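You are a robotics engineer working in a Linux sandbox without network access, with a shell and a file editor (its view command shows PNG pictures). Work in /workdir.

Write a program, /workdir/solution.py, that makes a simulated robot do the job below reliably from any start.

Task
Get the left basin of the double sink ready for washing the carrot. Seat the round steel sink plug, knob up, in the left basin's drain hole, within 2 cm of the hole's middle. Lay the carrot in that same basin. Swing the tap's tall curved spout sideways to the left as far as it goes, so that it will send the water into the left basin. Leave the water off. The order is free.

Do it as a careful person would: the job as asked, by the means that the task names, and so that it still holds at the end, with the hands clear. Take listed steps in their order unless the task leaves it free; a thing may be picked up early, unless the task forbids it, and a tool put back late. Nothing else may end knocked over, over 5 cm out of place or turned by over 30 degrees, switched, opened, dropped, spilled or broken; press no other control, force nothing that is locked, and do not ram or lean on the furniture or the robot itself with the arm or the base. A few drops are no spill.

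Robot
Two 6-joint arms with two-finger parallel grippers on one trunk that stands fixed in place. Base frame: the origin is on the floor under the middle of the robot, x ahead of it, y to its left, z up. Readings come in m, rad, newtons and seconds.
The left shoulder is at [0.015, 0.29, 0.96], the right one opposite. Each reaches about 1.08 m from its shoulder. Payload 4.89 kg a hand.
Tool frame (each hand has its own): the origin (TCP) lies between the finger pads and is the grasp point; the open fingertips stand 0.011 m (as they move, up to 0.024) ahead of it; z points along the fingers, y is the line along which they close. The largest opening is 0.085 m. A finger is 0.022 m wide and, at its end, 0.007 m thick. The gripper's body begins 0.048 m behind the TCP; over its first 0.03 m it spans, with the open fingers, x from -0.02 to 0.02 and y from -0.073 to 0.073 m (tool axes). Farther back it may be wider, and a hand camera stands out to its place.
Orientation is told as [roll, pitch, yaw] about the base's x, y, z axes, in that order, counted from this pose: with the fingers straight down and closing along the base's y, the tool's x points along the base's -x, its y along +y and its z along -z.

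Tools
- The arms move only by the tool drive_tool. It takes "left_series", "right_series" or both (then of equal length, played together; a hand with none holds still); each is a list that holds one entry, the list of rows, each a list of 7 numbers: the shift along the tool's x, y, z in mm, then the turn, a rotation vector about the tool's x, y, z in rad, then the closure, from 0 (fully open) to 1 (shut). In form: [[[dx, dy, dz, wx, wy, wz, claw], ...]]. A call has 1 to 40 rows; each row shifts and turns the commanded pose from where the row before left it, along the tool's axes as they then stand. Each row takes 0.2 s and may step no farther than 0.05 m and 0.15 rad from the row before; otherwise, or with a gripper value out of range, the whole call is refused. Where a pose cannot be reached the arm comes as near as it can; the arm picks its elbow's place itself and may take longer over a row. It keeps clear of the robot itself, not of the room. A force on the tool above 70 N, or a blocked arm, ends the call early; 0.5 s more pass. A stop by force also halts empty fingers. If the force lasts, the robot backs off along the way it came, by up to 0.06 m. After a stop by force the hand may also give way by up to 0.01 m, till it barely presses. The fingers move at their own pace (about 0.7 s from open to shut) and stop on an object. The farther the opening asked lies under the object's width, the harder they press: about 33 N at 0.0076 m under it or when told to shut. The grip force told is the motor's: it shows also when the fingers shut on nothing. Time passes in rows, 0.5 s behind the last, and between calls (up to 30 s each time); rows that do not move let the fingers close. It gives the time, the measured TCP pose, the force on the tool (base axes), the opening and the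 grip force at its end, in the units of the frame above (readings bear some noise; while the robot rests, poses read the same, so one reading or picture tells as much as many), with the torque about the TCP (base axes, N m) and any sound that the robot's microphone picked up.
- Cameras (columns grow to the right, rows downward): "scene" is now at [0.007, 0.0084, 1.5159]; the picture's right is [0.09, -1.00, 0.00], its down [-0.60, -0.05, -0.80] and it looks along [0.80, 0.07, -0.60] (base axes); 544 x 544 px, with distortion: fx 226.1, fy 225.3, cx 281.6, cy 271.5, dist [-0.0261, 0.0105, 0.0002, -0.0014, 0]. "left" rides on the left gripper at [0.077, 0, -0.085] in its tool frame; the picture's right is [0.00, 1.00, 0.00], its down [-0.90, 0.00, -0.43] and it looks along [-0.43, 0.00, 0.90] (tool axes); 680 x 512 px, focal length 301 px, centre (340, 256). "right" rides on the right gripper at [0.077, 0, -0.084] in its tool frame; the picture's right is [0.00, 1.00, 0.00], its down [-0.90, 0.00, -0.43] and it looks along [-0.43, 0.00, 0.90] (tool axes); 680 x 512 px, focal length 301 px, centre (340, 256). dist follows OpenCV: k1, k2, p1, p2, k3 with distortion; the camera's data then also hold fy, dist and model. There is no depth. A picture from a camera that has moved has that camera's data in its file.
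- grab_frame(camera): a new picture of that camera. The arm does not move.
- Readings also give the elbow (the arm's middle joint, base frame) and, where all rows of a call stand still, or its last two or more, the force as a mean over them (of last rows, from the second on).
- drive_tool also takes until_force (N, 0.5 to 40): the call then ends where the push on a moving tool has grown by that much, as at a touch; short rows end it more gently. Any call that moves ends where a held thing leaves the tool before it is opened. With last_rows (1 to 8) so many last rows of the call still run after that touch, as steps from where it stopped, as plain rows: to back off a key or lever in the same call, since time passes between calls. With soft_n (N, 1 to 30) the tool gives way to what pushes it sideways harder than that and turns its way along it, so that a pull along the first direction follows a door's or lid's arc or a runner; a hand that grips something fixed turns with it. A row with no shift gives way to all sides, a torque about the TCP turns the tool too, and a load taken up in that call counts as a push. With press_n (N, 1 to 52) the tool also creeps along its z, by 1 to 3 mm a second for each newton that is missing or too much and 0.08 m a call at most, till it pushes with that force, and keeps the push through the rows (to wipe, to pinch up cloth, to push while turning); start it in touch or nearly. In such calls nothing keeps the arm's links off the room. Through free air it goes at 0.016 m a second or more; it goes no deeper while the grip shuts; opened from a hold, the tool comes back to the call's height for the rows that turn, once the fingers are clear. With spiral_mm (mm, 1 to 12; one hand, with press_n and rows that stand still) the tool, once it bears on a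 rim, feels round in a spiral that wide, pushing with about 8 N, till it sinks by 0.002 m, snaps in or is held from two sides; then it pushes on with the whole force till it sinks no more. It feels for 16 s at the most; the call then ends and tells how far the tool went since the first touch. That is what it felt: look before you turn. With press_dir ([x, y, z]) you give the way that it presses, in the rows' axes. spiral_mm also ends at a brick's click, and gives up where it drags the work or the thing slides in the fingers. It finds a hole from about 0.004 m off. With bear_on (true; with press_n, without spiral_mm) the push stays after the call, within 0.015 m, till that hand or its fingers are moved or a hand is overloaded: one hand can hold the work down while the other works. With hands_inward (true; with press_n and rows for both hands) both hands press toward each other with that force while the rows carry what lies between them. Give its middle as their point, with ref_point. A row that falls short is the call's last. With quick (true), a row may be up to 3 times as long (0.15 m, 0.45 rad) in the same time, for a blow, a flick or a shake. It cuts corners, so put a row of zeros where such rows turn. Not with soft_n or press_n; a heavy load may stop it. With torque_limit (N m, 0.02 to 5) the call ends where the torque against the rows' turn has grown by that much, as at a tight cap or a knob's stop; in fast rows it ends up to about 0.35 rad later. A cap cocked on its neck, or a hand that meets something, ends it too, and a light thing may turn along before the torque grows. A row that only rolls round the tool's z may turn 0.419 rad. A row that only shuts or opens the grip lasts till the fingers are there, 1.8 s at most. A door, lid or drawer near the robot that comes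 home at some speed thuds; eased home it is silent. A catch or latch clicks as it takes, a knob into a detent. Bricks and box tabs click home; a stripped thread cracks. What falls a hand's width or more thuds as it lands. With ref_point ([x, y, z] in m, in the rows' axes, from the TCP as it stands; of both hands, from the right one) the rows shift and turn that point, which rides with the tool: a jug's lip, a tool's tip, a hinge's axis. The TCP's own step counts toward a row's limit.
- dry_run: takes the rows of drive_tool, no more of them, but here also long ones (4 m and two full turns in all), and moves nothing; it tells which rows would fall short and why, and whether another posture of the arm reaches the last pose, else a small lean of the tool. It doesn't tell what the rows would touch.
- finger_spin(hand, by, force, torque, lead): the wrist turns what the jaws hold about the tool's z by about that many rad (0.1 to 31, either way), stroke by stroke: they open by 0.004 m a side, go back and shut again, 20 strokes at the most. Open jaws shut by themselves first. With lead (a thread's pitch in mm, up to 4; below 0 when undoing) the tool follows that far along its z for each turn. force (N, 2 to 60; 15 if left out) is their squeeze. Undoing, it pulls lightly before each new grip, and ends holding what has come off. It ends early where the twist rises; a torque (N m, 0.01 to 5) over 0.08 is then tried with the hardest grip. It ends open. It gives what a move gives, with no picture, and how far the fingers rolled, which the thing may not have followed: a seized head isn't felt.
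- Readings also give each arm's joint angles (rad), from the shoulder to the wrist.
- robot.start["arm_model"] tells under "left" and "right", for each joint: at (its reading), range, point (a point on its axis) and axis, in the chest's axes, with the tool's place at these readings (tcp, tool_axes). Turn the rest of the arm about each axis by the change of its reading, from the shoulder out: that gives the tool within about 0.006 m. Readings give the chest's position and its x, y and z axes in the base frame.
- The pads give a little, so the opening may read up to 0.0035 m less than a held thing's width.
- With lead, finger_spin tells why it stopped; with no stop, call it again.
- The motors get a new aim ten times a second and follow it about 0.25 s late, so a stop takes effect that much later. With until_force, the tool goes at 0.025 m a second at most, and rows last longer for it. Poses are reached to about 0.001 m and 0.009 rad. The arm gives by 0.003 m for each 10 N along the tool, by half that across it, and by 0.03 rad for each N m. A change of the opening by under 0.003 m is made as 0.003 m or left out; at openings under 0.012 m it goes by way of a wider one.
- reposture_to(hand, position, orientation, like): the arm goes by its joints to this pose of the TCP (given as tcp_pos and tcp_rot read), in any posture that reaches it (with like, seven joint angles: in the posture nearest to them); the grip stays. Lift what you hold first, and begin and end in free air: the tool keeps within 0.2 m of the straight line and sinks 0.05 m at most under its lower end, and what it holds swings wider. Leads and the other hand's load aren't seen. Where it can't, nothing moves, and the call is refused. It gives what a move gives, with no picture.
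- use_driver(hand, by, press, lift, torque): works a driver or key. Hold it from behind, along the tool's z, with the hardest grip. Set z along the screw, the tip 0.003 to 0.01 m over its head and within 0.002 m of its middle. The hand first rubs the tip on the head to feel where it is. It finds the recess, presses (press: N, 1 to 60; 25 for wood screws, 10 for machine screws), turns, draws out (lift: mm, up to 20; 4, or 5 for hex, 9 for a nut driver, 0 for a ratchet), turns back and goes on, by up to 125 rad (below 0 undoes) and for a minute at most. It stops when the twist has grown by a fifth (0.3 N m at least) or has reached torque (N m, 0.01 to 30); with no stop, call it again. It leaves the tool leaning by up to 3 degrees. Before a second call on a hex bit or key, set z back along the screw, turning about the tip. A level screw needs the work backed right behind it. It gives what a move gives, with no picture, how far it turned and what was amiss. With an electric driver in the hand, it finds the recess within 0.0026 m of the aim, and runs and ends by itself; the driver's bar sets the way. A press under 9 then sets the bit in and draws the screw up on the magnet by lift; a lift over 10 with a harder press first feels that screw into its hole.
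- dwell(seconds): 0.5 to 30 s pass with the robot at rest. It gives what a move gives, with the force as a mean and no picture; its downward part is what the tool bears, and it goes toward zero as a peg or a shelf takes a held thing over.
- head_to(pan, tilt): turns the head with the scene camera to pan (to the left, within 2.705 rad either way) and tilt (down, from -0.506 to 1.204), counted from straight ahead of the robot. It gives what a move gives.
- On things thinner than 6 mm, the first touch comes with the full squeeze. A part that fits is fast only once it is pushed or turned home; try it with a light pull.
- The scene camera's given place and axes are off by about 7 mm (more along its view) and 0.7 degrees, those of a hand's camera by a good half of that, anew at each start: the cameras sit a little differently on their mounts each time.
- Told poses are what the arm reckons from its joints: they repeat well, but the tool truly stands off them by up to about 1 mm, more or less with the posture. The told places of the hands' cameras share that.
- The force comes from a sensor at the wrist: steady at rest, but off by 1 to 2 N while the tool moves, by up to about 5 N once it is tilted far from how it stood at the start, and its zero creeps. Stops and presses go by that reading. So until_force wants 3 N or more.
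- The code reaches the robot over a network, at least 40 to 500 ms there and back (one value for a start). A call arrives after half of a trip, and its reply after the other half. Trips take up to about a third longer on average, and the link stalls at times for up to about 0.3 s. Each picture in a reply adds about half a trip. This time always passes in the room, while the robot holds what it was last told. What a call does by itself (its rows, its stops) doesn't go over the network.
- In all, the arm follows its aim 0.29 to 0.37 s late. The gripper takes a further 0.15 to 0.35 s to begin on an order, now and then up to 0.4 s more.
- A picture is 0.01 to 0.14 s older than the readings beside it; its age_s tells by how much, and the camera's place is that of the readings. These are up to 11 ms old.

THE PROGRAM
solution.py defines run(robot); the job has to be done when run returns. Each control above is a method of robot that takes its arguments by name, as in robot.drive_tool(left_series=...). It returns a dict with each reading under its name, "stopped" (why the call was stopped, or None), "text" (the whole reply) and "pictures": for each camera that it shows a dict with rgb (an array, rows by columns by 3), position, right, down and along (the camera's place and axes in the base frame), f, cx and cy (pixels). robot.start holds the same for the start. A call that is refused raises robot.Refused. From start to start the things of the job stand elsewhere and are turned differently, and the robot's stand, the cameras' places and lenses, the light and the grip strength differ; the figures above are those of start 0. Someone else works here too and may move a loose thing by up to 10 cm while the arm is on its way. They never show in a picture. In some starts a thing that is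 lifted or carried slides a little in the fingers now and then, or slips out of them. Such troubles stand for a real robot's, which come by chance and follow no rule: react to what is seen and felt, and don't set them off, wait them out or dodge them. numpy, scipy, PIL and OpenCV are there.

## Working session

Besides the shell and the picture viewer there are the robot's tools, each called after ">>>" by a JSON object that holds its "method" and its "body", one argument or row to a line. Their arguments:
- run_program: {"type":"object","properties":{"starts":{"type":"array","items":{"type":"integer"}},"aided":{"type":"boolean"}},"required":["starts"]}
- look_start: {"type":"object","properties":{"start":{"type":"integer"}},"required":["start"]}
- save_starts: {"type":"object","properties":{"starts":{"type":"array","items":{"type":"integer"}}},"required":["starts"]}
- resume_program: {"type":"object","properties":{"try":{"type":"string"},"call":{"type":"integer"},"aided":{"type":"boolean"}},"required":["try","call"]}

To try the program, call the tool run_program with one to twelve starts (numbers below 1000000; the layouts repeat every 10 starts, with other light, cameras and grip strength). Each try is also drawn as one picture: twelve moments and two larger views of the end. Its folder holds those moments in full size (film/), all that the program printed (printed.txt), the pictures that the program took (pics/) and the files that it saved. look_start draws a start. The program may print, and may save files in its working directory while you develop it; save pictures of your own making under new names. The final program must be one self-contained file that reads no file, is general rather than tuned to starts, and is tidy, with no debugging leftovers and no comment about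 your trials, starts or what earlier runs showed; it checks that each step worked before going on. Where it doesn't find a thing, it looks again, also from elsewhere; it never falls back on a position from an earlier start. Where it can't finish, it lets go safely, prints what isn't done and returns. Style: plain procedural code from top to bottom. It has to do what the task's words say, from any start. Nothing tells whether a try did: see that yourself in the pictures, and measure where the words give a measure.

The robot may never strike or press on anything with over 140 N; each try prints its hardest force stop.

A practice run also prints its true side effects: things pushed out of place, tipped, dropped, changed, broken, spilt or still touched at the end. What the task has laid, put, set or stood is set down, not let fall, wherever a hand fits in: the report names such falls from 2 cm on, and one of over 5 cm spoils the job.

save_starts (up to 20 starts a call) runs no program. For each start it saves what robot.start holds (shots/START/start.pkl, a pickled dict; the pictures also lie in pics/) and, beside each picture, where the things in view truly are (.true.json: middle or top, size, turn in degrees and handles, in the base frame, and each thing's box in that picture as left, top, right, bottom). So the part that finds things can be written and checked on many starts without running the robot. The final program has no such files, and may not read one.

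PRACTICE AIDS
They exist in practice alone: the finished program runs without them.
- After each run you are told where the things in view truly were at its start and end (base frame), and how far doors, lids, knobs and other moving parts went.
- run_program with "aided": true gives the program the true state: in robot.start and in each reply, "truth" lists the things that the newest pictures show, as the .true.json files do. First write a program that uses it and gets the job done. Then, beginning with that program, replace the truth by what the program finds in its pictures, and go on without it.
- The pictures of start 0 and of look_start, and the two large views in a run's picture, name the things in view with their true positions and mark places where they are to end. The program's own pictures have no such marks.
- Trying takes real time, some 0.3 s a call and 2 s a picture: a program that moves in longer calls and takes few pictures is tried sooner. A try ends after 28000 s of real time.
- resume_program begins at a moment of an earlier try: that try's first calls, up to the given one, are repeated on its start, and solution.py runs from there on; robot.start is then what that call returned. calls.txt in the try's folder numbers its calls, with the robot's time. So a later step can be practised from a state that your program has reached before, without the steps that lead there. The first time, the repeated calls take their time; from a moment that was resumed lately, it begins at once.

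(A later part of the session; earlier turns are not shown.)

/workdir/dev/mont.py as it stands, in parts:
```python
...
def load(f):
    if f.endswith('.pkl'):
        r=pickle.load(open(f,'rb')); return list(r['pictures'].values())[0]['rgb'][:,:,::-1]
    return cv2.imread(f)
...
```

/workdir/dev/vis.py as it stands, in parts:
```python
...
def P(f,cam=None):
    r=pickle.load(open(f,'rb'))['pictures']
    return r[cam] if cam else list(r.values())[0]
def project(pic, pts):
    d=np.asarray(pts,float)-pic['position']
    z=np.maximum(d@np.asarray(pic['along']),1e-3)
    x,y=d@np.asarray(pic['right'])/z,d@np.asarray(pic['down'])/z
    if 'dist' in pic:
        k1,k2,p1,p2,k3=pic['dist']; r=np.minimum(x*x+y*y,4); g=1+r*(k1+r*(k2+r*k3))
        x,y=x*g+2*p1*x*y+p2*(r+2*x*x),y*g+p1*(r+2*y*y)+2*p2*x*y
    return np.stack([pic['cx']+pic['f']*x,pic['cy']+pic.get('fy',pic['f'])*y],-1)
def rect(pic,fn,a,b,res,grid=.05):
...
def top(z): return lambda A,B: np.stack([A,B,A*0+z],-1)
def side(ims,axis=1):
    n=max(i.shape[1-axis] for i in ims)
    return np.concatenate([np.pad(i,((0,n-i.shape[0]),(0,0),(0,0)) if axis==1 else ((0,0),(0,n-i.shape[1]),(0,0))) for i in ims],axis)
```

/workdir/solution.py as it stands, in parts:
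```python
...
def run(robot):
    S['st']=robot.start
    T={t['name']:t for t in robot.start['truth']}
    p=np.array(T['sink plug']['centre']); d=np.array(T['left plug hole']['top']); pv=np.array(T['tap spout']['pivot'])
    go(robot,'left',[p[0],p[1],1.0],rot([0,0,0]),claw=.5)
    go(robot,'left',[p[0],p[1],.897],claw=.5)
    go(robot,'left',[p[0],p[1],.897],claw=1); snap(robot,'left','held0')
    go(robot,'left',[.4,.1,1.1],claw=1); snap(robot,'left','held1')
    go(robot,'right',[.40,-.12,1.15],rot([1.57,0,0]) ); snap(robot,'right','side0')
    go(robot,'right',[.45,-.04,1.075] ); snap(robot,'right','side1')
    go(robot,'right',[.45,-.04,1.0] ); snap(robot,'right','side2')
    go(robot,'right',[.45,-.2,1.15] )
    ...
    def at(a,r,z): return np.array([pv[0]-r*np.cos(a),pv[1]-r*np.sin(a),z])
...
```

>>> {"method": "save_starts", "body": {
  "starts": [40,41,42,43,44,45,46,47,48,49,52,54,62,64,72,74,84,94,55,56]
}}

```text
shots/40: start.pkl, pics/000_scene.true.json, pics/000_right.true.json, pics/000_left.true.json
shots/41: start.pkl, pics/000_scene.true.json, pics/000_right.true.json, pics/000_left.true.json
shots/42: start.pkl, pics/000_scene.true.json, pics/000_right.true.json, pics/000_left.true.json
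shots/43: start.pkl, pics/000_scene.true.json, pics/000_right.true.json, pics/000_left.true.json
shots/44: start.pkl, pics/000_scene.true.json, pics/000_right.true.json, pics/000_left.true.json
shots/45: start.pkl, pics/000_scene.true.json, pics/000_right.true.json, pics/000_left.true.json
shots/46: start.pkl, pics/000_scene.true.json, pics/000_right.true.json, pics/000_left.true.json
shots/47: start.pkl, pics/000_scene.true.json, pics/000_right.true.json, pics/000_left.true.json
shots/48: start.pkl, pics/000_scene.true.json, pics/000_right.true.json, pics/000_left.true.json
shots/49: start.pkl, pics/000_scene.true.json, pics/000_right.true.json, pics/000_left.true.json
shots/52: start.pkl, pics/000_scene.true.json, pics/000_right.true.json, pics/000_left.true.json
shots/54: start.pkl, pics/000_scene.true.json, pics/000_right.true.json, pics/000_left.true.json
shots/62: start.pkl, pics/000_scene.true.json, pics/000_right.true.json, pics/000_left.true.json
shots/64: start.pkl, pics/000_scene.true.json, pics/000_right.true.json, pics/000_left.true.json
shots/72: start.pkl, pics/000_scene.true.json, pics/000_right.true.json, pics/000_left.true.json
shots/74: start.pkl, pics/000_scene.true.json, pics/000_right.true.json, pics/000_left.true.json
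shots/84: start.pkl, pics/000_scene.true.json, pics/000_right.true.json, pics/000_left.true.json
shots/94: start.pkl, pics/000_scene.true.json, pics/000_right.true.json, pics/000_left.true.json
shots/55: start.pkl, pics/000_scene.true.json, pics/000_right.true.json, pics/000_left.true.json
shots/56: start.pkl, pics/000_scene.true.json, pics/000_right.true.json, pics/000_left.true.json
```

```bash
cd /workdir; python3 - <<'E'
import sys; sys.path.insert(0,'/workdir/dev')
from vis import *
import glob
st=[]
for f in glob.glob('shots/*/start.pkl'):
    d=pickle.load(open(f,'rb')); s=int(f.split('/')[1])
    for c,p in d['pictures'].items():
        g=p['rgb'].astype(np.float32).mean(2)
        hp=g-cv2.GaussianBlur(g,(0,0),1.2)
        m=p['rgb'].reshape(-1,3).mean(0)
        st.append((s,c,g.mean(),np.median(np.abs(hp)),np.percentile(np.abs(hp),99),m[0]/m[2],m[1]/m[2]*m[1]/m[0],p.get('model'),'dist' in p))
print({(x[1],x[7],x[8]) for x in st})
for c in ['left','scene']:
  L=[x for x in st if x[1]==c]
  for k,n in [(2,'mean'),(3,'noise'),(4,'sharp'),(5,'r/b'),(6,'g')]:
    L.sort(key=lambda x:x[k]); print(c,n,[(x[0],round(float(x[k]),2)) for x in L[:3]+L[-3:]])
# fixed geometry: rack feet, right drain
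a=rect(P('shots/3/start.pkl','left'),top(.865),(.2,.92),(.1,.85),.0014)
b=rect(P('shots/3/start.pkl','scene'),top(.865),(.2,.92),(.1,.85),.0014)
c=rect(P('shots/3/start.pkl','right'),top(.682),(.35,.75),(-.55,.1),.0014)
cv2.imwrite('pics/a.png',side([a,b,c]))
E
```

```text
{('left', None, False), ('right', None, False), ('scene', 'radial', True)}
left mean [(18, 75.77), (6, 80.94), (3, 81.73), (84, 120.32), (37, 126.04), (26, 130.44)]
left noise [(48, 0.49), (18, 0.52), (20, 0.53), (44, 1.57), (28, 1.58), (21, 1.67)]
left sharp [(39, 13.97), (18, 14.64), (11, 15.47), (42, 51.33), (74, 51.58), (10, 55.62)]
left r/b [(33, 0.95), (40, 0.96), (36, 0.96), (29, 1.22), (5, 1.24), (94, 1.26)]
left g [(49, 0.97), (38, 0.97), (40, 0.97), (2, 1.07), (34, 1.08), (31, 1.08)]
scene mean [(13, 71.73), (22, 77.35), (47, 83.2), (26, 119.16), (84, 121.0), (27, 128.43)]
scene noise [(25, 0.82), (49, 0.83), (29, 0.9), (10, 2.0), (94, 2.1), (31, 2.19)]
scene sharp [(30, 26.24), (25, 26.3), (9, 26.41), (84, 50.21), (39, 50.43), (12, 50.84)]
scene r/b [(40, 0.76), (21, 0.8), (36, 0.83), (5, 1.05), (94, 1.07), (24, 1.13)]
scene g [(33, 0.97), (47, 0.98), (30, 0.98), (21, 1.09), (32, 1.09), (17, 1.11)]
```

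View /workdir/pics/a.png

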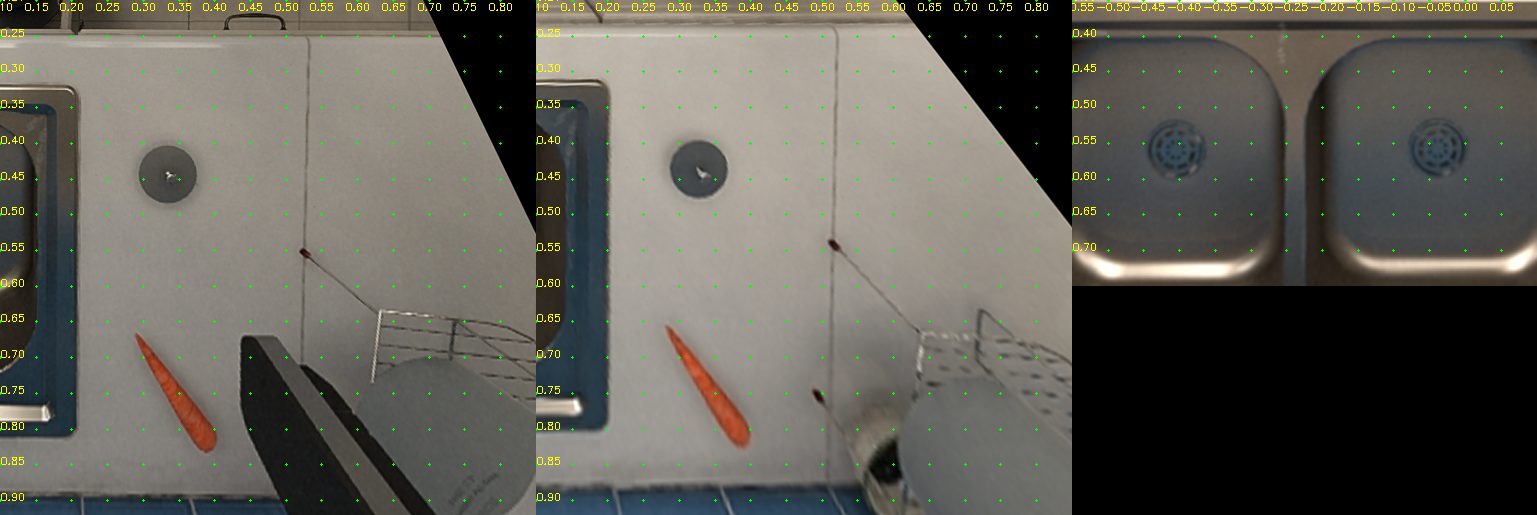

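```bash
cd /workdir; cat >> dev/vis.py <<'E'
import glob
def truth(s):
    th={}
    for c in ['scene','left','right']:
        for t in json.load(open(f'/workdir/shots/{s}/pics/000_{c}.true.json'))['things']: th.setdefault(t['name'],t)
    return th
STARTS=sorted(int(f.split('/')[-2]) for f in glob.glob('/workdir/shots/*/start.pkl'))
E
python3 - <<'E'
import sys; sys.path.insert(0,'/workdir/dev')
from vis import *
L=[];D=[]
for s in STARTS:
    d=np.array(truth(s)['left plug hole']['top'])
    for c in ['scene','right']:
        p=P(f'shots/{s}/start.pkl',c)
        L.append(rect(p,lambda A,B:np.stack([A+d[0],B+d[1],A*0+.866],-1),(-.35,.36),(-.95,.3),.001,0))
    if s%10!=4: D.append(rect(P(f'shots/{s}/start.pkl','right'),lambda A,B:np.stack([A+d[0],B+d[1],A*0+.682],-1),(-.07,.07),(-.45,.07),.001,0))
M=np.concatenate([np.median(np.array(L)[:,i:i+71],0) for i in range(0,710,71)]).astype(np.uint8)
g=cv2.cvtColor(M,cv2.COLOR_BGR2GRAY).astype(float)
def peaks(pr,o):
    e=np.abs(np.gradient(np.log(pr)))
    return [(round(o+i*.001,3),round(float(e[i]),2)) for i in range(1,len(e)-1) if e[i]>.035 and e[i]==e[max(0,i-4):i+5].max()]
print('u',peaks(g[:,930:970].mean(1),-.35)); print('u right',peaks(g[:,560:600].mean(1),-.35)); print('v',peaks(g[330:370].mean(0),-.95))
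for cv_ in (0,-.372):
  for a in np.arange(0,360,3):
    c,s=np.cos(np.radians(a)),np.sin(np.radians(a))
    u=-.008+np.sign(c)*(.181-.08)+.08*c; v=cv_+np.sign(s)*(.172-.08)+.08*s
    M[int(round((u+.35)*1000)),int(round((v+.95)*1000))]=(0,255,0)
Dm=np.mean(D,0); e=cv2.GaussianBlur(np.hypot(*np.gradient(Dm.mean(2))),(0,0),16)
print('drains',[(np.array(np.unravel_index(e[30:110,a:a+80].argmax(),(80,80)))+[30,a])*.001+[-.07,-.45] for a in (40,410)])
cv2.imwrite('pics/a.png',M)
E
```

```text
u [(-0.315, 0.07), (-0.229, 0.11), (-0.211, 0.08), (0.171, 0.08), (0.18, 0.09), (0.21, 0.18), (0.236, 0.13), (0.255, 0.12), (0.336, 0.07)]
u right [(-0.315, 0.05), (-0.238, 0.06), (-0.23, 0.11), (-0.21, 0.11), (-0.201, 0.06), (0.177, 0.05), (0.183, 0.04), (0.213, 0.18), (0.234, 0.13), (0.256, 0.14), (0.328, 0.04), (0.333, 0.04)]
v [(-0.529, 0.04), (-0.189, 0.04), (-0.179, 0.04), (0.172, 0.04), (0.233, 0.16)]
drains [array([ 0.004, -0.387]), array([0.   , 0.021])]<stdin>:13: RuntimeWarning: divide by zero encountered in log
numpy/lib/_function_base_impl.py:1305: RuntimeWarning: invalid value encountered in subtract
  out[tuple(slice1)] = (f[tuple(slice4)] - f[tuple(slice2)]) / (2. * ax_dx)
numpy/lib/_function_base_impl.py:1327: RuntimeWarning: invalid value encountered in scalar subtract
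  out[tuple(slice1)] = (f[tuple(slice2)] - f[tuple(slice3)]) / dx_0
```

View /workdir/pics/a.png

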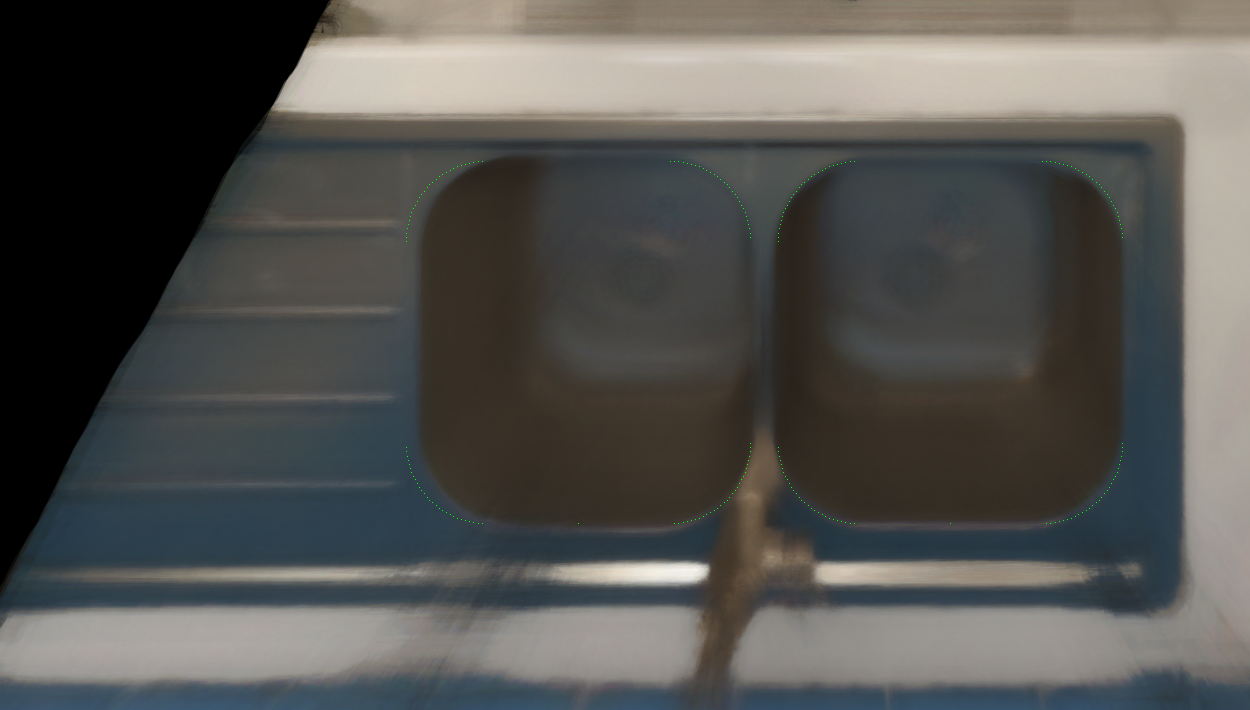

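```bash
cd /workdir; cat > dev/p1_head.py <<'E'
"""Seat the plug in the left basin, lay the carrot beside it and swing the spout to the left.

The sink is found by its outline and gives the frame (u toward the wall, v to the left, origin
in the left drain) in which the room is modelled. Every pose and path is checked against that
model for the whole arm. Each thing is looked at again from close by before it is gripped,
is set down by touch, and is looked at once more where it lies.
"""
import cv2
import numpy as np
from scipy.sparse.csgraph import shortest_path
from scipy.spatial.transform import Rotation

# Shape of the sink and its surroundings, in the sink's frame (m).
WORKTOP_Z = 0.860
RIM_Z = 0.866
FLOOR_Z = 0.684
DRAIN_Z = 0.681
WORKTOP_FRONT, WALL = -0.312, 0.330
SINK_FRONT, SINK_BACK, SINK_LEFT = -0.231, 0.255, 0.233
BASINS = np.array([[-0.008, 0.0], [-0.008, -0.364]])
BASIN_HALF = np.array([0.181, 0.170])
BASIN_CORNER = 0.08
TAP_SEAT = np.array([0.173, -0.202])
BOXES = np.array([
    [[-0.005, 0.525, 0.86], [0.33, 1.30, 0.995]],    # wire rack and what stands behind it
    [[-0.005, 0.75, 0.86], [0.33, 1.30, 1.25]],      # steamer
    [[-0.05, 0.70, 1.52], [0.33, 1.60, 2.30]],       # wall cupboard
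    [[0.22, -0.53, 1.08], [0.33, -0.23, 1.38]],      # utensil holder
    [[0.145, -0.23, 0.86], [0.20, -0.10, 0.99]]])    # tap body with its water lever
DRUMS = np.array([                                   # u, v, radius, foot, top
    [0.115, 0.600, 0.095, 0.98, 1.10],               # scrap bin
    [0.115, 0.600, 0.125, 1.09, 1.225]])             # its liner

# Shape of the things of the job (m).
DRAIN_RADIUS = 0.0425
PLUG_RADIUS = 0.040
PLUG_FACE = 0.008
KNOB_HEIGHT = 0.024
CARROT_LENGTH = 0.167
CARROT_AXIS = 0.014
SPOUT_REACH = 0.136
SPOUT_TIP_Z = 1.128
SPOUT_BEND_Z = 1.138

# The robot.
DOWN = np.diag([-1.0, 1.0, -1.0])
UP = np.array([0.0, 0.0, 1.0])
SIDE = {"left": 1.0, "right": -1.0}
FULL_OPENING = 0.085
FINGERTIP = 0.023
HAND_CAMERA = np.array([0.077, 0.0, -0.085])
ROOMY, TIGHT = 0.025, 0.006


# ---------------------------------------------------------------- geometry

def unit(vectors):
    return vectors / np.maximum(np.linalg.norm(vectors, axis=-1, keepdims=True), 1e-9)


def turn_z(angle):
    return Rotation.from_euler("z", angle).as_matrix()


def tool_axes(yaw, roll=0.0, lean=0.0):
    """Tool axes: fingers down, leant forward about the closing line, rolled, then turned."""
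    angles = np.stack(np.broadcast_arrays(yaw, roll, -np.asarray(lean)), -1)
    return Rotation.from_euler("ZXY", angles).as_matrix() @ DOWN


def angle_between(axes, others):
    trace = (axes * others).sum((-1, -2))
    return np.arccos(np.clip((trace - 1) / 2, -1, 1))


def combinations(*values):
    return [grid.ravel() for grid in np.meshgrid(*values, indexing="ij")]


def to_sink(job, points):
    return (np.asarray(points) - job["origin"]) @ turn_z(job["yaw"])


def from_sink(job, points):
    return np.asarray(points) @ turn_z(job["yaw"]).T + job["origin"]


def inside_basin(places, which):
    """How far places of the sink's frame lie inside a basin's opening (below 0: outside)."""
    beyond = np.abs(places[..., :2] - BASINS[which]) - BASIN_HALF + BASIN_CORNER
    return (BASIN_CORNER - np.linalg.norm(np.maximum(beyond, 0), axis=-1)
            - np.minimum(beyond.max(-1), 0))


def bears_things(job, points, level):
    """Whether a thing can lie at these points on the worktop or on a basin's floor."""
    places = to_sink(job, points)
    inside = np.maximum(inside_basin(places, 0), inside_basin(places, 1))
    if level == FLOOR_Z:
        return inside > 0.015
    return (inside < 0.015) & (places[..., 0] > WORKTOP_FRONT) & (places[..., 0] < WALL)


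def spout_line(pivot, angle, count=24):
    """Middle line of the spout. Angle 0 points at the front of the sink, below 0 is left."""
    bend = np.linspace(0, np.pi, count // 2)
    riser = np.linspace(0.96, SPOUT_BEND_Z, count // 2, endpoint=False)
    out = np.r_[0 * riser, SPOUT_REACH / 2 * (1 - np.cos(bend)), SPOUT_REACH]
    height = np.r_[riser, SPOUT_BEND_Z + SPOUT_REACH / 2 * np.sin(bend), SPOUT_TIP_Z]
    pivot, angle = np.asarray(pivot), np.asarray(angle)[..., None]
    u, v = pivot[..., :1] - out * np.cos(angle), pivot[..., 1:2] - out * np.sin(angle)
    return np.stack(np.broadcast_arrays(u, v, height), -1)


E
cat > dev/p2_vision.py <<'E'
# ---------------------------------------------------------------- vision

def project(picture, points):
    """Pixel columns and rows of points, and whether they lie in the picture."""
    rays = points - np.asarray(picture["position"])
    depth = rays @ np.asarray(picture["along"])
    x = rays @ np.asarray(picture["right"]) / np.maximum(depth, 1e-3)
    y = rays @ np.asarray(picture["down"]) / np.maximum(depth, 1e-3)
    if picture.get("dist") is not None:
        k1, k2, p1, p2, k3 = picture["dist"]
        r = np.minimum(x * x + y * y, 4.0)
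        gain = 1 + r * (k1 + r * (k2 + r * k3))
        x, y = (x * gain + 2 * p1 * x * y + p2 * (r + 2 * x * x),
                y * gain + p1 * (r + 2 * y * y) + 2 * p2 * x * y)
    columns = picture["cx"] - 0.5 + picture["f"] * x
    rows = picture["cy"] - 0.5 + picture.get("fy", picture["f"]) * y
    height, width = picture["rgb"].shape[:2]
    seen = (depth > 0.02) & (columns > 1) & (columns < width - 2) & (rows > 1) & (rows < height - 2)
    return columns.astype(np.float32), rows.astype(np.float32), seen


def level_grid(middle, half, step):
    """Points of a level square round a middle."""
    ticks = np.arange(-round(half / step), round(half / step) + 1) * step
    x, y = np.meshgrid(ticks, ticks, indexing="ij")
    return np.stack([x, y, 0 * x], -1) + middle


def sample(picture, points):
    """The picture's colours at a grid of points, and where it shows them."""
    columns, rows, seen = project(picture, points)
    smooth = cv2.GaussianBlur(picture["rgb"].astype(np.float32), (0, 0), 0.7)
    return cv2.remap(smooth, columns, rows, cv2.INTER_LINEAR, borderMode=cv2.BORDER_REPLICATE), seen


def slopes(colours, blur):
    smooth = cv2.GaussianBlur(np.log(colours + 12), (0, 0), blur)
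    return cv2.Sobel(smooth, -1, 1, 0, scale=0.125), cv2.Sobel(smooth, -1, 0, 1, scale=0.125)


def edge_field(picture, points):
    """Edge direction (as cosine and sine of twice its angle) and edge presence, each up to 1."""
    colours, seen = sample(picture, points)
    across, along = slopes(colours, 0.8)
    energy = (across ** 2 + along ** 2).sum(-1)
    grain = np.percentile(energy[seen], 35) if seen.any() else 1.0
    weight = (seen / (energy + 12 * grain + 2e-5)).astype(np.float32)
    return ((across ** 2 - along ** 2).sum(-1) * weight, (2 * across * along).sum(-1) * weight,
            energy * weight)


def ring_kernel(inner, outer, step):
    ticks = np.arange(-int(outer / step) - 1, int(outer / step) + 2) * step
    across, along = np.meshgrid(ticks, ticks)
    radius = np.hypot(across, along)
    weight = np.clip(np.minimum(radius - inner, outer - radius) / step + 0.5, 0, 1)
    return (weight / weight.sum()).astype(np.float32), np.arctan2(along, across).astype(np.float32)


def roundness(field, inner, outer, step):
    """For each middle, how much of the ring between two radii holds edges that run round it."""
    weight, angle = ring_kernel(inner, outer, step)
    return (cv2.filter2D(field[0], -1, weight * np.cos(2 * angle), borderType=cv2.BORDER_CONSTANT)
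            + cv2.filter2D(field[1], -1, weight * np.sin(2 * angle), borderType=cv2.BORDER_CONSTANT))


def busyness(field, inner, outer, step):
    """For each middle, how much of the ring between two radii holds edges of any direction."""
    return cv2.filter2D(field[2], -1, ring_kernel(inner, outer, step)[0])


def peak(scores, points):
    index = np.unravel_index(np.argmax(scores), scores.shape)
    return points[index], float(scores[index])


def see_sink(pictures):
    """Origin and yaw of the sink's frame from its dark outline in the pale worktop, or None."""
    step = 0.005
    points = level_grid(np.array([0.7, -0.05, RIM_Z]), 0.95, step)
    across = along = 0
    for picture in pictures:
        colours, seen = sample(picture, points)
        dy, dx = slopes(colours.min(-1), 1.2)
        weight = seen / (np.hypot(dx, dy) + 0.05) / len(pictures)
        across, along = across + dx * weight, along + dy * weight
    front = np.arange(-0.65, SINK_LEFT - 0.02, step)
    left = np.tile(np.arange(SINK_FRONT + 0.02, SINK_BACK - 0.02, step), 2)
    outline = np.array([[SINK_FRONT, v, -1, 0] for v in front] + [[SINK_BACK, v, 1, 0] for v in front]
                       + [[u, SINK_LEFT, 0, 1] for u in left])
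    best, reach = (0.0, None, None), 150
    for yaw in np.radians(np.arange(-30, 30.1, 1.0)):
        turned = turn_z(yaw)[:2, :2].T
        cells = tuple((np.round(outline[:, :2] @ turned / step).astype(int) + reach).T)
        scores = 0
        for slope, normal in zip((across, along), (outline[:, 2:] @ turned).T):
            kernel = np.zeros((2 * reach + 1, 2 * reach + 1), np.float32)
            np.add.at(kernel, cells, normal / len(outline))
            scores = scores + cv2.filter2D(slope.astype(np.float32), -1, kernel,
                                           borderType=cv2.BORDER_CONSTANT)
        place, score = peak(scores, points)
        if score > best[0]:
            best = (score, place * [1, 1, 0], yaw)
    return best[1:] if best[0] > 0.22 else None


def see_drain(picture, near):
    """Middle of the open drain: a grate within rings. None if there is none near that place."""
    step = 0.001
    points = level_grid(np.array([near[0], near[1], DRAIN_Z]), 0.10, step)
    field = edge_field(picture, points)
    scores = roundness(field, 0.027, DRAIN_RADIUS + 0.002, step)
    scores *= busyness(field, 0.010, 0.028, step) > 0.3
    place, score = peak(scores * (np.linalg.norm(points[..., :2] - near[:2], axis=-1) < 0.05), points)
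    return place if score > 0.25 else None


def plug_scores(picture, points, step):
    """For each middle, how like the plug it looks: a round edge about a blank face."""
    field = edge_field(picture, points)
    band = max(0.6 * step, 0.0008)
    return (roundness(field, PLUG_RADIUS - band, PLUG_RADIUS + band, step)
            - 0.6 * busyness(field, 0.020, 0.030, step))


def fit_plug(picture, near, reach=0.012):
    """Middle of the plug's face close to a point of that face's level, and how well it fits."""
    step = 0.0007
    points = level_grid(near, PLUG_RADIUS + reach + 0.02, step)
    close = np.linalg.norm(points - near, axis=-1) < reach
    return peak(np.where(close, plug_scores(picture, points, step), -1), points)


def see_plug(job, picture):
    """The plug standing on the worktop or in a basin, or None."""
    step, best = 0.002, None
    for level, middle, half in ((WORKTOP_Z, [0, 0.1], 0.75), (FLOOR_Z, [0, -0.18], 0.38)):
        points = level_grid(from_sink(job, [*middle, level + PLUG_FACE]), half, step)
        allowed = bears_things(job, points, level)
        for place in job["false plugs"]:
            allowed &= np.linalg.norm(points - place, axis=-1) > 0.02
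        place, score = peak(plug_scores(picture, points, step) * allowed, points)
        if score > 0.35 and (best is None or score > best["score"]):
            best = {"kind": "plug", "place": place, "level": level, "yaw": 0.0, "score": score}
    if best:
        best["place"] = fit_plug(picture, best["place"], 0.005)[0]
    return best


def orange(colours):
    red, green, blue = np.moveaxis(colours, -1, 0)
    return (red - green > 0.24 * (red + green) + 4) & (red - blue > 0.36 * (red + blue) + 4)


def see_carrot(job, picture):
    """The carrot on the worktop or in a basin, or None. Its yaw points at the thick end."""
    step, best = 0.002, None
    for level in (WORKTOP_Z, FLOOR_Z):
        points = level_grid(from_sink(job, [0, 0.1, level + CARROT_AXIS]), 0.85, step)
        colours, seen = sample(picture, points)
        count, labels, stats, _ = cv2.connectedComponentsWithStats((orange(colours) & seen).astype(np.uint8))
        for label in 1 + np.argsort(-stats[1:, cv2.CC_STAT_AREA])[:3]:
            patch = points[labels == label]
            middle = patch.mean(0)
            if len(patch) * step ** 2 < 0.0007 or not bears_things(job, middle, level):
                continue
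            if not in_sight(job, picture["position"], middle):
                continue
            axis = np.linalg.svd(patch - middle, full_matrices=False)[2][0]
            along = (patch - middle) @ axis
            if (along ** 3).mean() > 0:
                axis, along = -axis, -along
            misfit = abs(np.ptp(along) - CARROT_LENGTH)
            if np.ptp(along) < 1.5 * CARROT_LENGTH and (best is None or misfit < best["misfit"]):
                best = {"kind": "carrot", "place": middle + 0.008 * axis, "level": level,
                        "yaw": np.arctan2(axis[1], axis[0]), "misfit": misfit}
    return best


def in_sight(job, eye, point):
    """Whether the line from an eye to a point clears the sink's rim."""
    eye = np.asarray(eye)
    share = np.clip((RIM_Z - point[2]) / np.maximum(eye[..., 2] - point[2], 1e-3), 0, 1)
    crossing = to_sink(job, point + share[..., None] * (eye - point))
    basin = int(np.argmin(np.abs(BASINS[:, 1] - to_sink(job, point)[1])))
    return (point[2] > WORKTOP_Z) | (inside_basin(crossing, basin) > 0)


def spout_scores(job, picture, pivots, angles):
    """How well each spout's line runs along a warm-coloured tube in front of the blue wall."""
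    red, _, blue = np.moveaxis(cv2.GaussianBlur(picture["rgb"].astype(np.float32), (0, 0), 1.5), -1, 0)
    warmth = (red - blue) / (red + blue + 20)
    line = from_sink(job, spout_line(pivots, angles))
    aside = unit(np.cross(np.gradient(line, axis=-2), line - np.asarray(picture["position"])))
    values = []
    for offset in (-0.017, -0.006, 0.006, 0.017):
        columns, rows, seen = project(picture, line + offset * aside)
        values.append(cv2.remap(warmth, columns, rows, cv2.INTER_LINEAR) * seen)
    return (values[1] + values[2] - values[0] - values[3]).mean(-1) / 2


def see_spout(job, pictures, pivot, reach):
    """The spout's pivot (within a reach of the given one) and angle in the sink's frame, or None."""
    angle, sweep = 0.0, np.radians(100)
    for _ in range(3):
        ticks = np.linspace(-reach, reach, 11) if reach else np.zeros(1)
        u, v, angles = combinations(pivot[0] + ticks, pivot[1] + ticks, angle + np.linspace(-sweep, sweep, 41))
        pivots = np.stack([u, v], -1)
        scores = np.mean([spout_scores(job, picture, pivots, angles) for picture in pictures], 0)
        best = int(np.argmax(scores))
        pivot, angle, reach, sweep = pivots[best], angles[best], reach / 3, sweep / 6
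    return {"pivot": pivot, "angle": angle, "score": scores[best]} if scores[best] > 0.15 else None


E
cat > dev/t_vis.py <<'E'
import sys,time; sys.path.insert(0,'/workdir/dev')
import vis
exec(open('/workdir/dev/p1_head.py').read()+open('/workdir/dev/p2_vision.py').read().replace("return best[1:] if best[0] > 0.22 else None","return best"))
np.set_printoptions(precision=1,suppress=True,linewidth=200)
E={k:[] for k in ['sink','scene','left','right']}
for s in vis.STARTS:
    T=vis.truth(s); pics=vis.pickle.load(open(f'/workdir/shots/{s}/start.pkl','rb'))['pictures']
    t=time.time(); sc,o,yaw=see_sink(list(pics.values())); t1=time.time()-t
    job={'origin':o,'yaw':yaw,'false plugs':[]}
    E['sink'].append([sc*100,*((o-T['left plug hole']['top'])[:2]*1000),np.degrees(yaw)])
    for c,p in pics.items():
        t=time.time(); pl=see_plug(job,p); t2=time.time()-t; ca=see_carrot(job,p); t3=time.time()-t-t2
        a=np.radians(T['carrot']['yaw']); ax=np.array([np.cos(a),np.sin(a)])
        r=[np.nan]*7
        if pl: r[:3]=[pl['score']*100,*((pl['place']-T['sink plug']['centre'])[:2]*1000)]
        if ca: d=(ca['place']-T['carrot']['centre'])[:2]*1000; r[3:]=[ca['misfit']*1000,d@ax,ax[0]*d[1]-ax[1]*d[0],(np.degrees(ca['yaw']-a)+180)%360-180]
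        E[c].append(r)
        if c!='right' and (not pl or np.hypot(*r[1:3])>25 or r[0]<50 or (c=='scene' and (not ca or r[3]>25 or abs(r[6])>10))) or (pl and np.hypot(*r[1:3])>25): print(s,c,np.array(r))
print(t1,t2,t3)
for k,v in E.items():
    v=np.array(v); print(k,'n',(~np.isnan(v)).sum(0),'\n med',np.nanmedian(v,0),'\n sd',np.nanstd(v,0),'\n min',np.nanmin(v,0),'\n max',np.nanmax(v,0))
E
python3 dev/t_vis.py
```

```text
0 scene [ 88.4  -6.3 -10.7  39.8  49.5  17.3  -2.6]
2 left [  41.1  538.3 -619.3   14.1   23.2    1.2    1.7]
6 scene [82.6 -4.7  7.7 26.4 41.2 -6.2 -3.5]
8 scene [84.8 10.  -8.  38.3 35.  13.7  0.3]
8 left [46.9 -4.   3.3 20.  32.3 -5.5  0.3]
10 scene [ 87.   -4.  -10.7  33.5  44.3   9.7  -1.6]
12 left [  40.5  543.7 -304.3   15.5   28.4   -6.     1.9]
14 scene [79.5 10.6 -7.7 30.1 41.1  8.4  4.6]
16 scene [86.2 -3.   3.3 27.2 37.4 -3.5 -3. ]
16 right [  44.5  543.6 -730.    15.8   30.4   -1.8   -5. ]
17 scene [86.8 21.2 15.6 25.9  1.5 25.8  0.4]
17 left [  40.   537.2 -418.5   38.    33.     1.     1.5]
18 scene [86.8 13.6 -3.  29.4 29.6 12.6  0.2]
18 left [45.4  2.3  3.7 57.7 32.8  0.4 -0. ]
20 scene [88.3 -5.3  2.4 31.8 42.6 -0.  -2. ]
22 left [  37.9  551.  -641.    14.1   33.8   -8.3    1.8]
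25 scene [84.3  2.3 -7.  26.4 36.5  1.5  5. ]
25 right [  45.5  524.3 -737.7   12.9   27.8   -4.     3.1]
26 scene [ 84.2   2.3   8.   27.2  25.  -10.3  -2.7]
27 scene [86.6  2.6 -3.3 29.4 34.   9.7  0.7]
27 left [40.4  1.3  0.7 72.6 45.9  3.2 -0. ]
28 scene [84.4  2.3 -1.7 33.9 34.   1.9  0.4]
28 left [44.3 -4.3  7.  17.2 24.1 -2.4 -0.1]
30 scene [85.7  0.3  2.  39.7 29.3 -1.  -1.6]
32 left [  40.2  551.7 -334.     9.9   24.3   -0.3    2.3]
34 scene [85.   8.3  3.3 26.4 27.7  9.2  4.3]
35 scene [ 86.5  -4.  -13.   29.6  47.4 -19.9   3.5]
36 scene [86.  -2.   6.7 42.5 37.9 -6.7 -3.2]
36 right [  45.9  557.3 -718.    12.3   28.8   -2.4   -4.5]
36 left [44.8 -1.4  8.  14.6 29.5 -3.8 -2.9]
37 left [44.2  4.  -2.7 67.4 45.5  0.8  0.7]
38 scene [83.9 -6.   0.4 27.8 34.4 -6.5  0.6]
38 left [46.8 -1.4  0.3 16.7 30.7  0.2  0.3]
40 scene [ 87.8  -7.  -14.6  45.7  57.5  12.5  -1.7]
42 left [  40.2  555.3 -332.6    8.4   18.8    2.6    2.3]
44 scene [85.3 12.7  6.3 26.6 27.1 12.9  3.5]
45 scene [86.8  2.7 -9.3 26.6 45.8 -1.   4.3]
45 right [  45.6  527.3 -729.3   13.9   21.7   -3.5    3.3]
45 left [48.5 -7.4  4.7  7.4 26.3 -3.1  3.2]
46 scene [86.  -9.3 -3.  26.6 43.4 11.2 -4.5]
47 scene [86.2  9.   1.  26.8 29.7  7.6  1. ]
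47 left [48.1  1.7 -1.7 30.5 31.4  1.1  1.4]
48 scene [ 83.3  -0.7 -11.3  30.   46.8   2.8   0.6]
48 left [49.2  8.6 -2.7 21.1 31.4  5.6  0. ]
52 left [  40.4  558.  -647.    11.3   30.5   -3.4    2.3]
56 left [46.6 -3.3  7.3 13.6 31.4 -3.8 -2.7]
62 scene [ 82.8 -22.6  10.7  10.    2.7 -14.7   3.5]
62 left [  39.4  554.7 -300.6    9.8   28.3    0.4    1.8]
72 left [  41.6  552.7 -296.3   12.7   30.1    0.1    1.9]
74 scene [ 81.4   7.3 -10.7  32.1  45.3   5.1   4.8]
0.9978747367858887 0.26961326599121094 0.05519556999206543
sink n [60 60 60 60] 
 med [62.8  3.  -3.   0. ] 
 sd [5.2 8.2 3.  0.4] 
 min [ 52.6 -42.   -8.   -1. ] 
 max [70.4 23.   7.   2. ]
scene n [60 60 60 60 60 60 60] 
 med [85.5 -0.  -1.3 23.3 30.2  0.4  3. ] 
 sd [ 1.9  9.5  6.8 10.8 11.2 11.2  2.8] 
 min [ 79.5 -24.7 -16.6   1.6   1.5 -35.7  -4.5] 
 max [89.3 22.  15.6 45.7 57.5 25.8  5. ]
left n [60 60 60 58 58 58 58] 
 med [65.3  0.6 -0.1 14.8 30.  -0.4  1.7] 
 sd [ 19.3 196.3 164.9  29.6  14.8   4.7  38.2] 
 min [  37.9   -7.4 -647.     0.   -33.9  -11.8 -176.5] 
 max [ 88.7 558.    9.  121.4  60.2  12.4 177.5]
right n [60 60 60 58 58 58 58] 
 med [79.8  0.8 -3.  16.6 29.6 -1.1  1.2] 
 sd [ 15.5 134.3 181.3  28.4  13.3   6.3  19.1] 
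 min [  41.6  -11.7 -737.7    1.2   -3.1  -16.7  -88.6] 
 max [ 87.5 557.3  13.7 125.2  67.9  19.    6.6]
```

```bash
cd /workdir; python3 - <<'E'
import sys; sys.path.insert(0,'/workdir/dev')
from vis import *
L=[]
for s,c in [(2,'left'),(12,'left'),(17,'left'),(27,'left'),(8,'left'),(16,'right'),(25,'right'),(36,'left')]:
    p=truth(s)['sink plug']['centre']
    L.append(rect(P(f'shots/{s}/start.pkl',c),top(.868),(p[0]-.07,p[0]+.07),(p[1]-.07,p[1]+.07),.0007,0))
L2=[]
for s,c,p in [(2,'left',(.835,-.385)),(12,'left',(.84,-.07)),(17,'left',(.86,-.107)),(16,'right',(.846,-.306))]:
    L2.append(rect(P(f'shots/{s}/start.pkl',c),top(.868),(p[0]-.07,p[0]+.07),(p[1]-.07,p[1]+.07),.0007,0))
cv2.imwrite('pics/a.png',side([side(L[:6]),side(L[6:]+L2)],0))
E
```

```text
(no output)
```

View /workdir/pics/a.png

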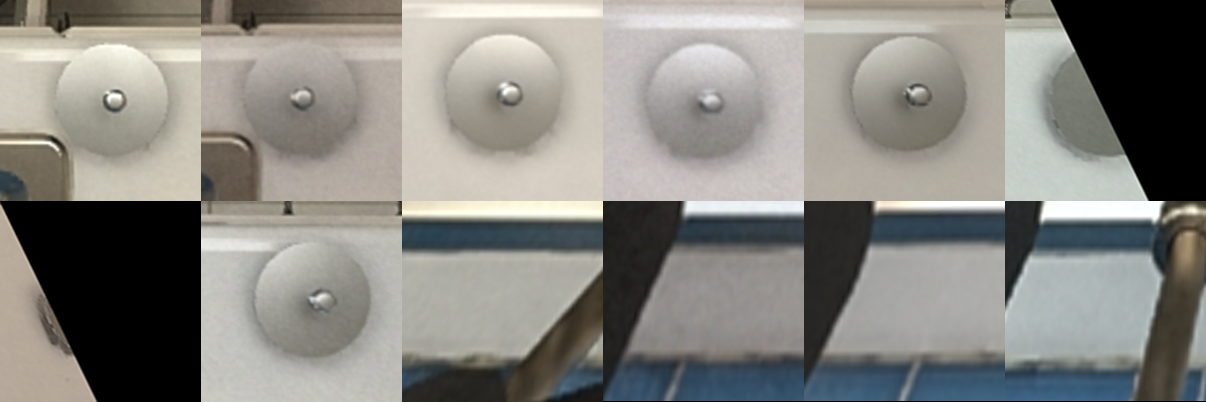

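```bash
cd /workdir; python3 - <<'E'
s=open('dev/p2_vision.py').read()
a=s.index('def see_sink'); b=s.index('def see_drain')
s=s[:a]+'''def see_sink(pictures):
    """Origin and yaw of the sink's frame from its dark shape in the pale worktop, or None."""
    step, reach = 0.004, 200
    points = level_grid(np.array([0.7, -0.05, RIM_Z]), 0.9, step)
    trial_yaws = np.radians(np.arange(-30, 30.1, 0.25))
    paleness, views, yaws = 0, 0, []
    for picture in pictures:
        colours, seen = sample(picture, points)
        if seen.mean() < 0.02:
            continue
        grey = np.log(colours.min(-1) + 12)
        split = np.percentile(grey[seen], 92) - 0.5
        paleness, views = paleness + np.tanh(4 * (grey - split)) * seen, views + seen
        slope = slopes(colours.min(-1), 0.8)[1]
        strong = seen & (np.abs(slope) > 0.04)
        sharpness = []
        for yaw in trial_yaws:
            lines = (points[strong] @ turn_z(yaw)[:, 0] + 1) / step
            sharpness.append((np.bincount(lines.astype(int), np.sign(slope[strong])) ** 2).sum())
        yaws.append(trial_yaws[np.argmax(np.convolve(sharpness, np.hanning(7), "same"))])
    if not yaws:
        return None
    yaw = float(np.median(yaws))
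    u, v, _ = np.moveaxis(level_grid(np.zeros(3), reach * step, step) @ turn_z(yaw), -1, 0)
    region = (u > WORKTOP_FRONT) & (u < WALL + 0.08) & (v > -0.6) & (v < SINK_LEFT + 0.16)
    pale = region & (u < WALL) & ((u < SINK_FRONT) | (u > SINK_BACK) | (v > SINK_LEFT))
    dark = region & ~pale
    kernel = (pale / pale.sum() - dark / dark.sum()).astype(np.float32) / 2
    paleness = (paleness / np.maximum(views, 1)).astype(np.float32)
    place, score = peak(cv2.filter2D(paleness, -1, kernel, borderType=cv2.BORDER_CONSTANT), points)
    return (place * [1, 1, 0], yaw) if score > 0.4 else None


'''+s[b:]
a=s.index('def plug_scores'); b=s.index('def fit_plug')
s=s[:a]+'''def plug_scores(picture, points, step):
    """For each middle, how like the plug it looks: a round edge, a blank face and a knob."""
    face = edge_field(picture, points)
    knob = busyness(edge_field(picture, points + (KNOB_HEIGHT - PLUG_FACE) * UP), 0, 0.010, step)
    band = max(0.6 * step, 0.0008)
    return (roundness(face, PLUG_RADIUS - band, PLUG_RADIUS + band, step)
            - 0.6 * busyness(face, 0.022, 0.031, step) + np.minimum(knob - 0.5, 0))


'''+s[b:]
s=s.replace("if score > 0.35 and (best","if score > 0.3 and (best")
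open('dev/p2_vision.py','w').write(s)
t=open('dev/t_vis.py').read()
t=t.replace('.replace("return best[1:] if best[0] > 0.22 else None","return best")','.replace("return (place * [1, 1, 0], yaw) if score > 0.4 else None","return score,place*[1,1,0],yaw")')
t=t.replace("or r[0]<50 or (c=='scene' and (not ca or r[3]>25 or abs(r[6])>10))","or (c=='scene' and (not ca or abs(r[6])>10))")
open('dev/t_vis.py','w').write(t)
E
python3 dev/t_vis.py
```

```text
2 left [  36.6  248.9 -250.    14.1   23.2    1.2    1.7]
6 right [  33.8  249.7 -454.    13.1   33.7   -2.3   -5. ]
12 left [ nan  nan  nan 14.  28.5 -6.   1.8]
15 scene [ 86.  -25.   -1.   22.5  28.3 -35.8   4.2]
17 scene [88.2 20.9 15.7 24.9  1.5 25.8  0.4]
22 left [  32.7  253.  -266.6   14.1   33.7   -8.3    2. ]
26 right [  30.   251.9 -458.7   14.9   28.5    4.4   -5.3]
42 left [ nan  nan  nan  8.4 18.8  2.7  2.3]
45 right [  30.3  233.  -465.    13.9   22.2   -3.5    3.2]
52 left [  31.3  258.5 -266.6   12.7   30.8   -3.5    2.1]
62 left [  33.2  256.3 -263.3   11.1   28.2    0.3    1.7]
72 left [ nan  nan  nan 12.6 29.5  0.1  1.9]
0.6418449878692627 0.3221473693847656 0.055132150650024414
sink n [60 60 60 60] 
 med [72.9  3.   2.   0. ] 
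 sd [2.5 3.9 3.7 0.2] 
 min [66.2 -9.  -4.  -0.8] 
 max [77.1 11.  10.   0.2]
scene n [60 60 60 60 60 60 60] 
 med [86.6 -0.2 -1.3 22.8 30.3  0.4  3.1] 
 sd [ 2.2  9.4  6.8 10.7 11.2 11.2  2.8] 
 min [ 79.8 -25.  -16.6   2.9   1.5 -35.8  -4.4] 
 max [89.9 21.4 15.7 47.8 58.6 25.8  5. ]
left n [57 57 57 58 58 58 58] 
 med [73.4 -0.3  0.3 14.4 29.8 -0.4  1.6] 
 sd [20.2 65.2 67.1 30.1 13.9  4.7 29.9] 
 min [  31.2   -7.3 -266.6    0.2  -20.2  -11.7 -176.4] 
 max [ 89.9 258.5   9.3 121.4  60.6  12.5   4.1]
right n [54 54 54 58 58 58 58] 
 med [84.   1.1 -1.2 16.8 29.4 -1.1  1.2] 
 sd [ 16.   56.2 105.   28.4  13.3   6.3  19.2] 
 min [  30.   -12.1 -465.     1.2   -3.   -16.6  -88.6] 
 max [ 88.8 251.9  13.7 125.2  67.9  19.    6.8]
```

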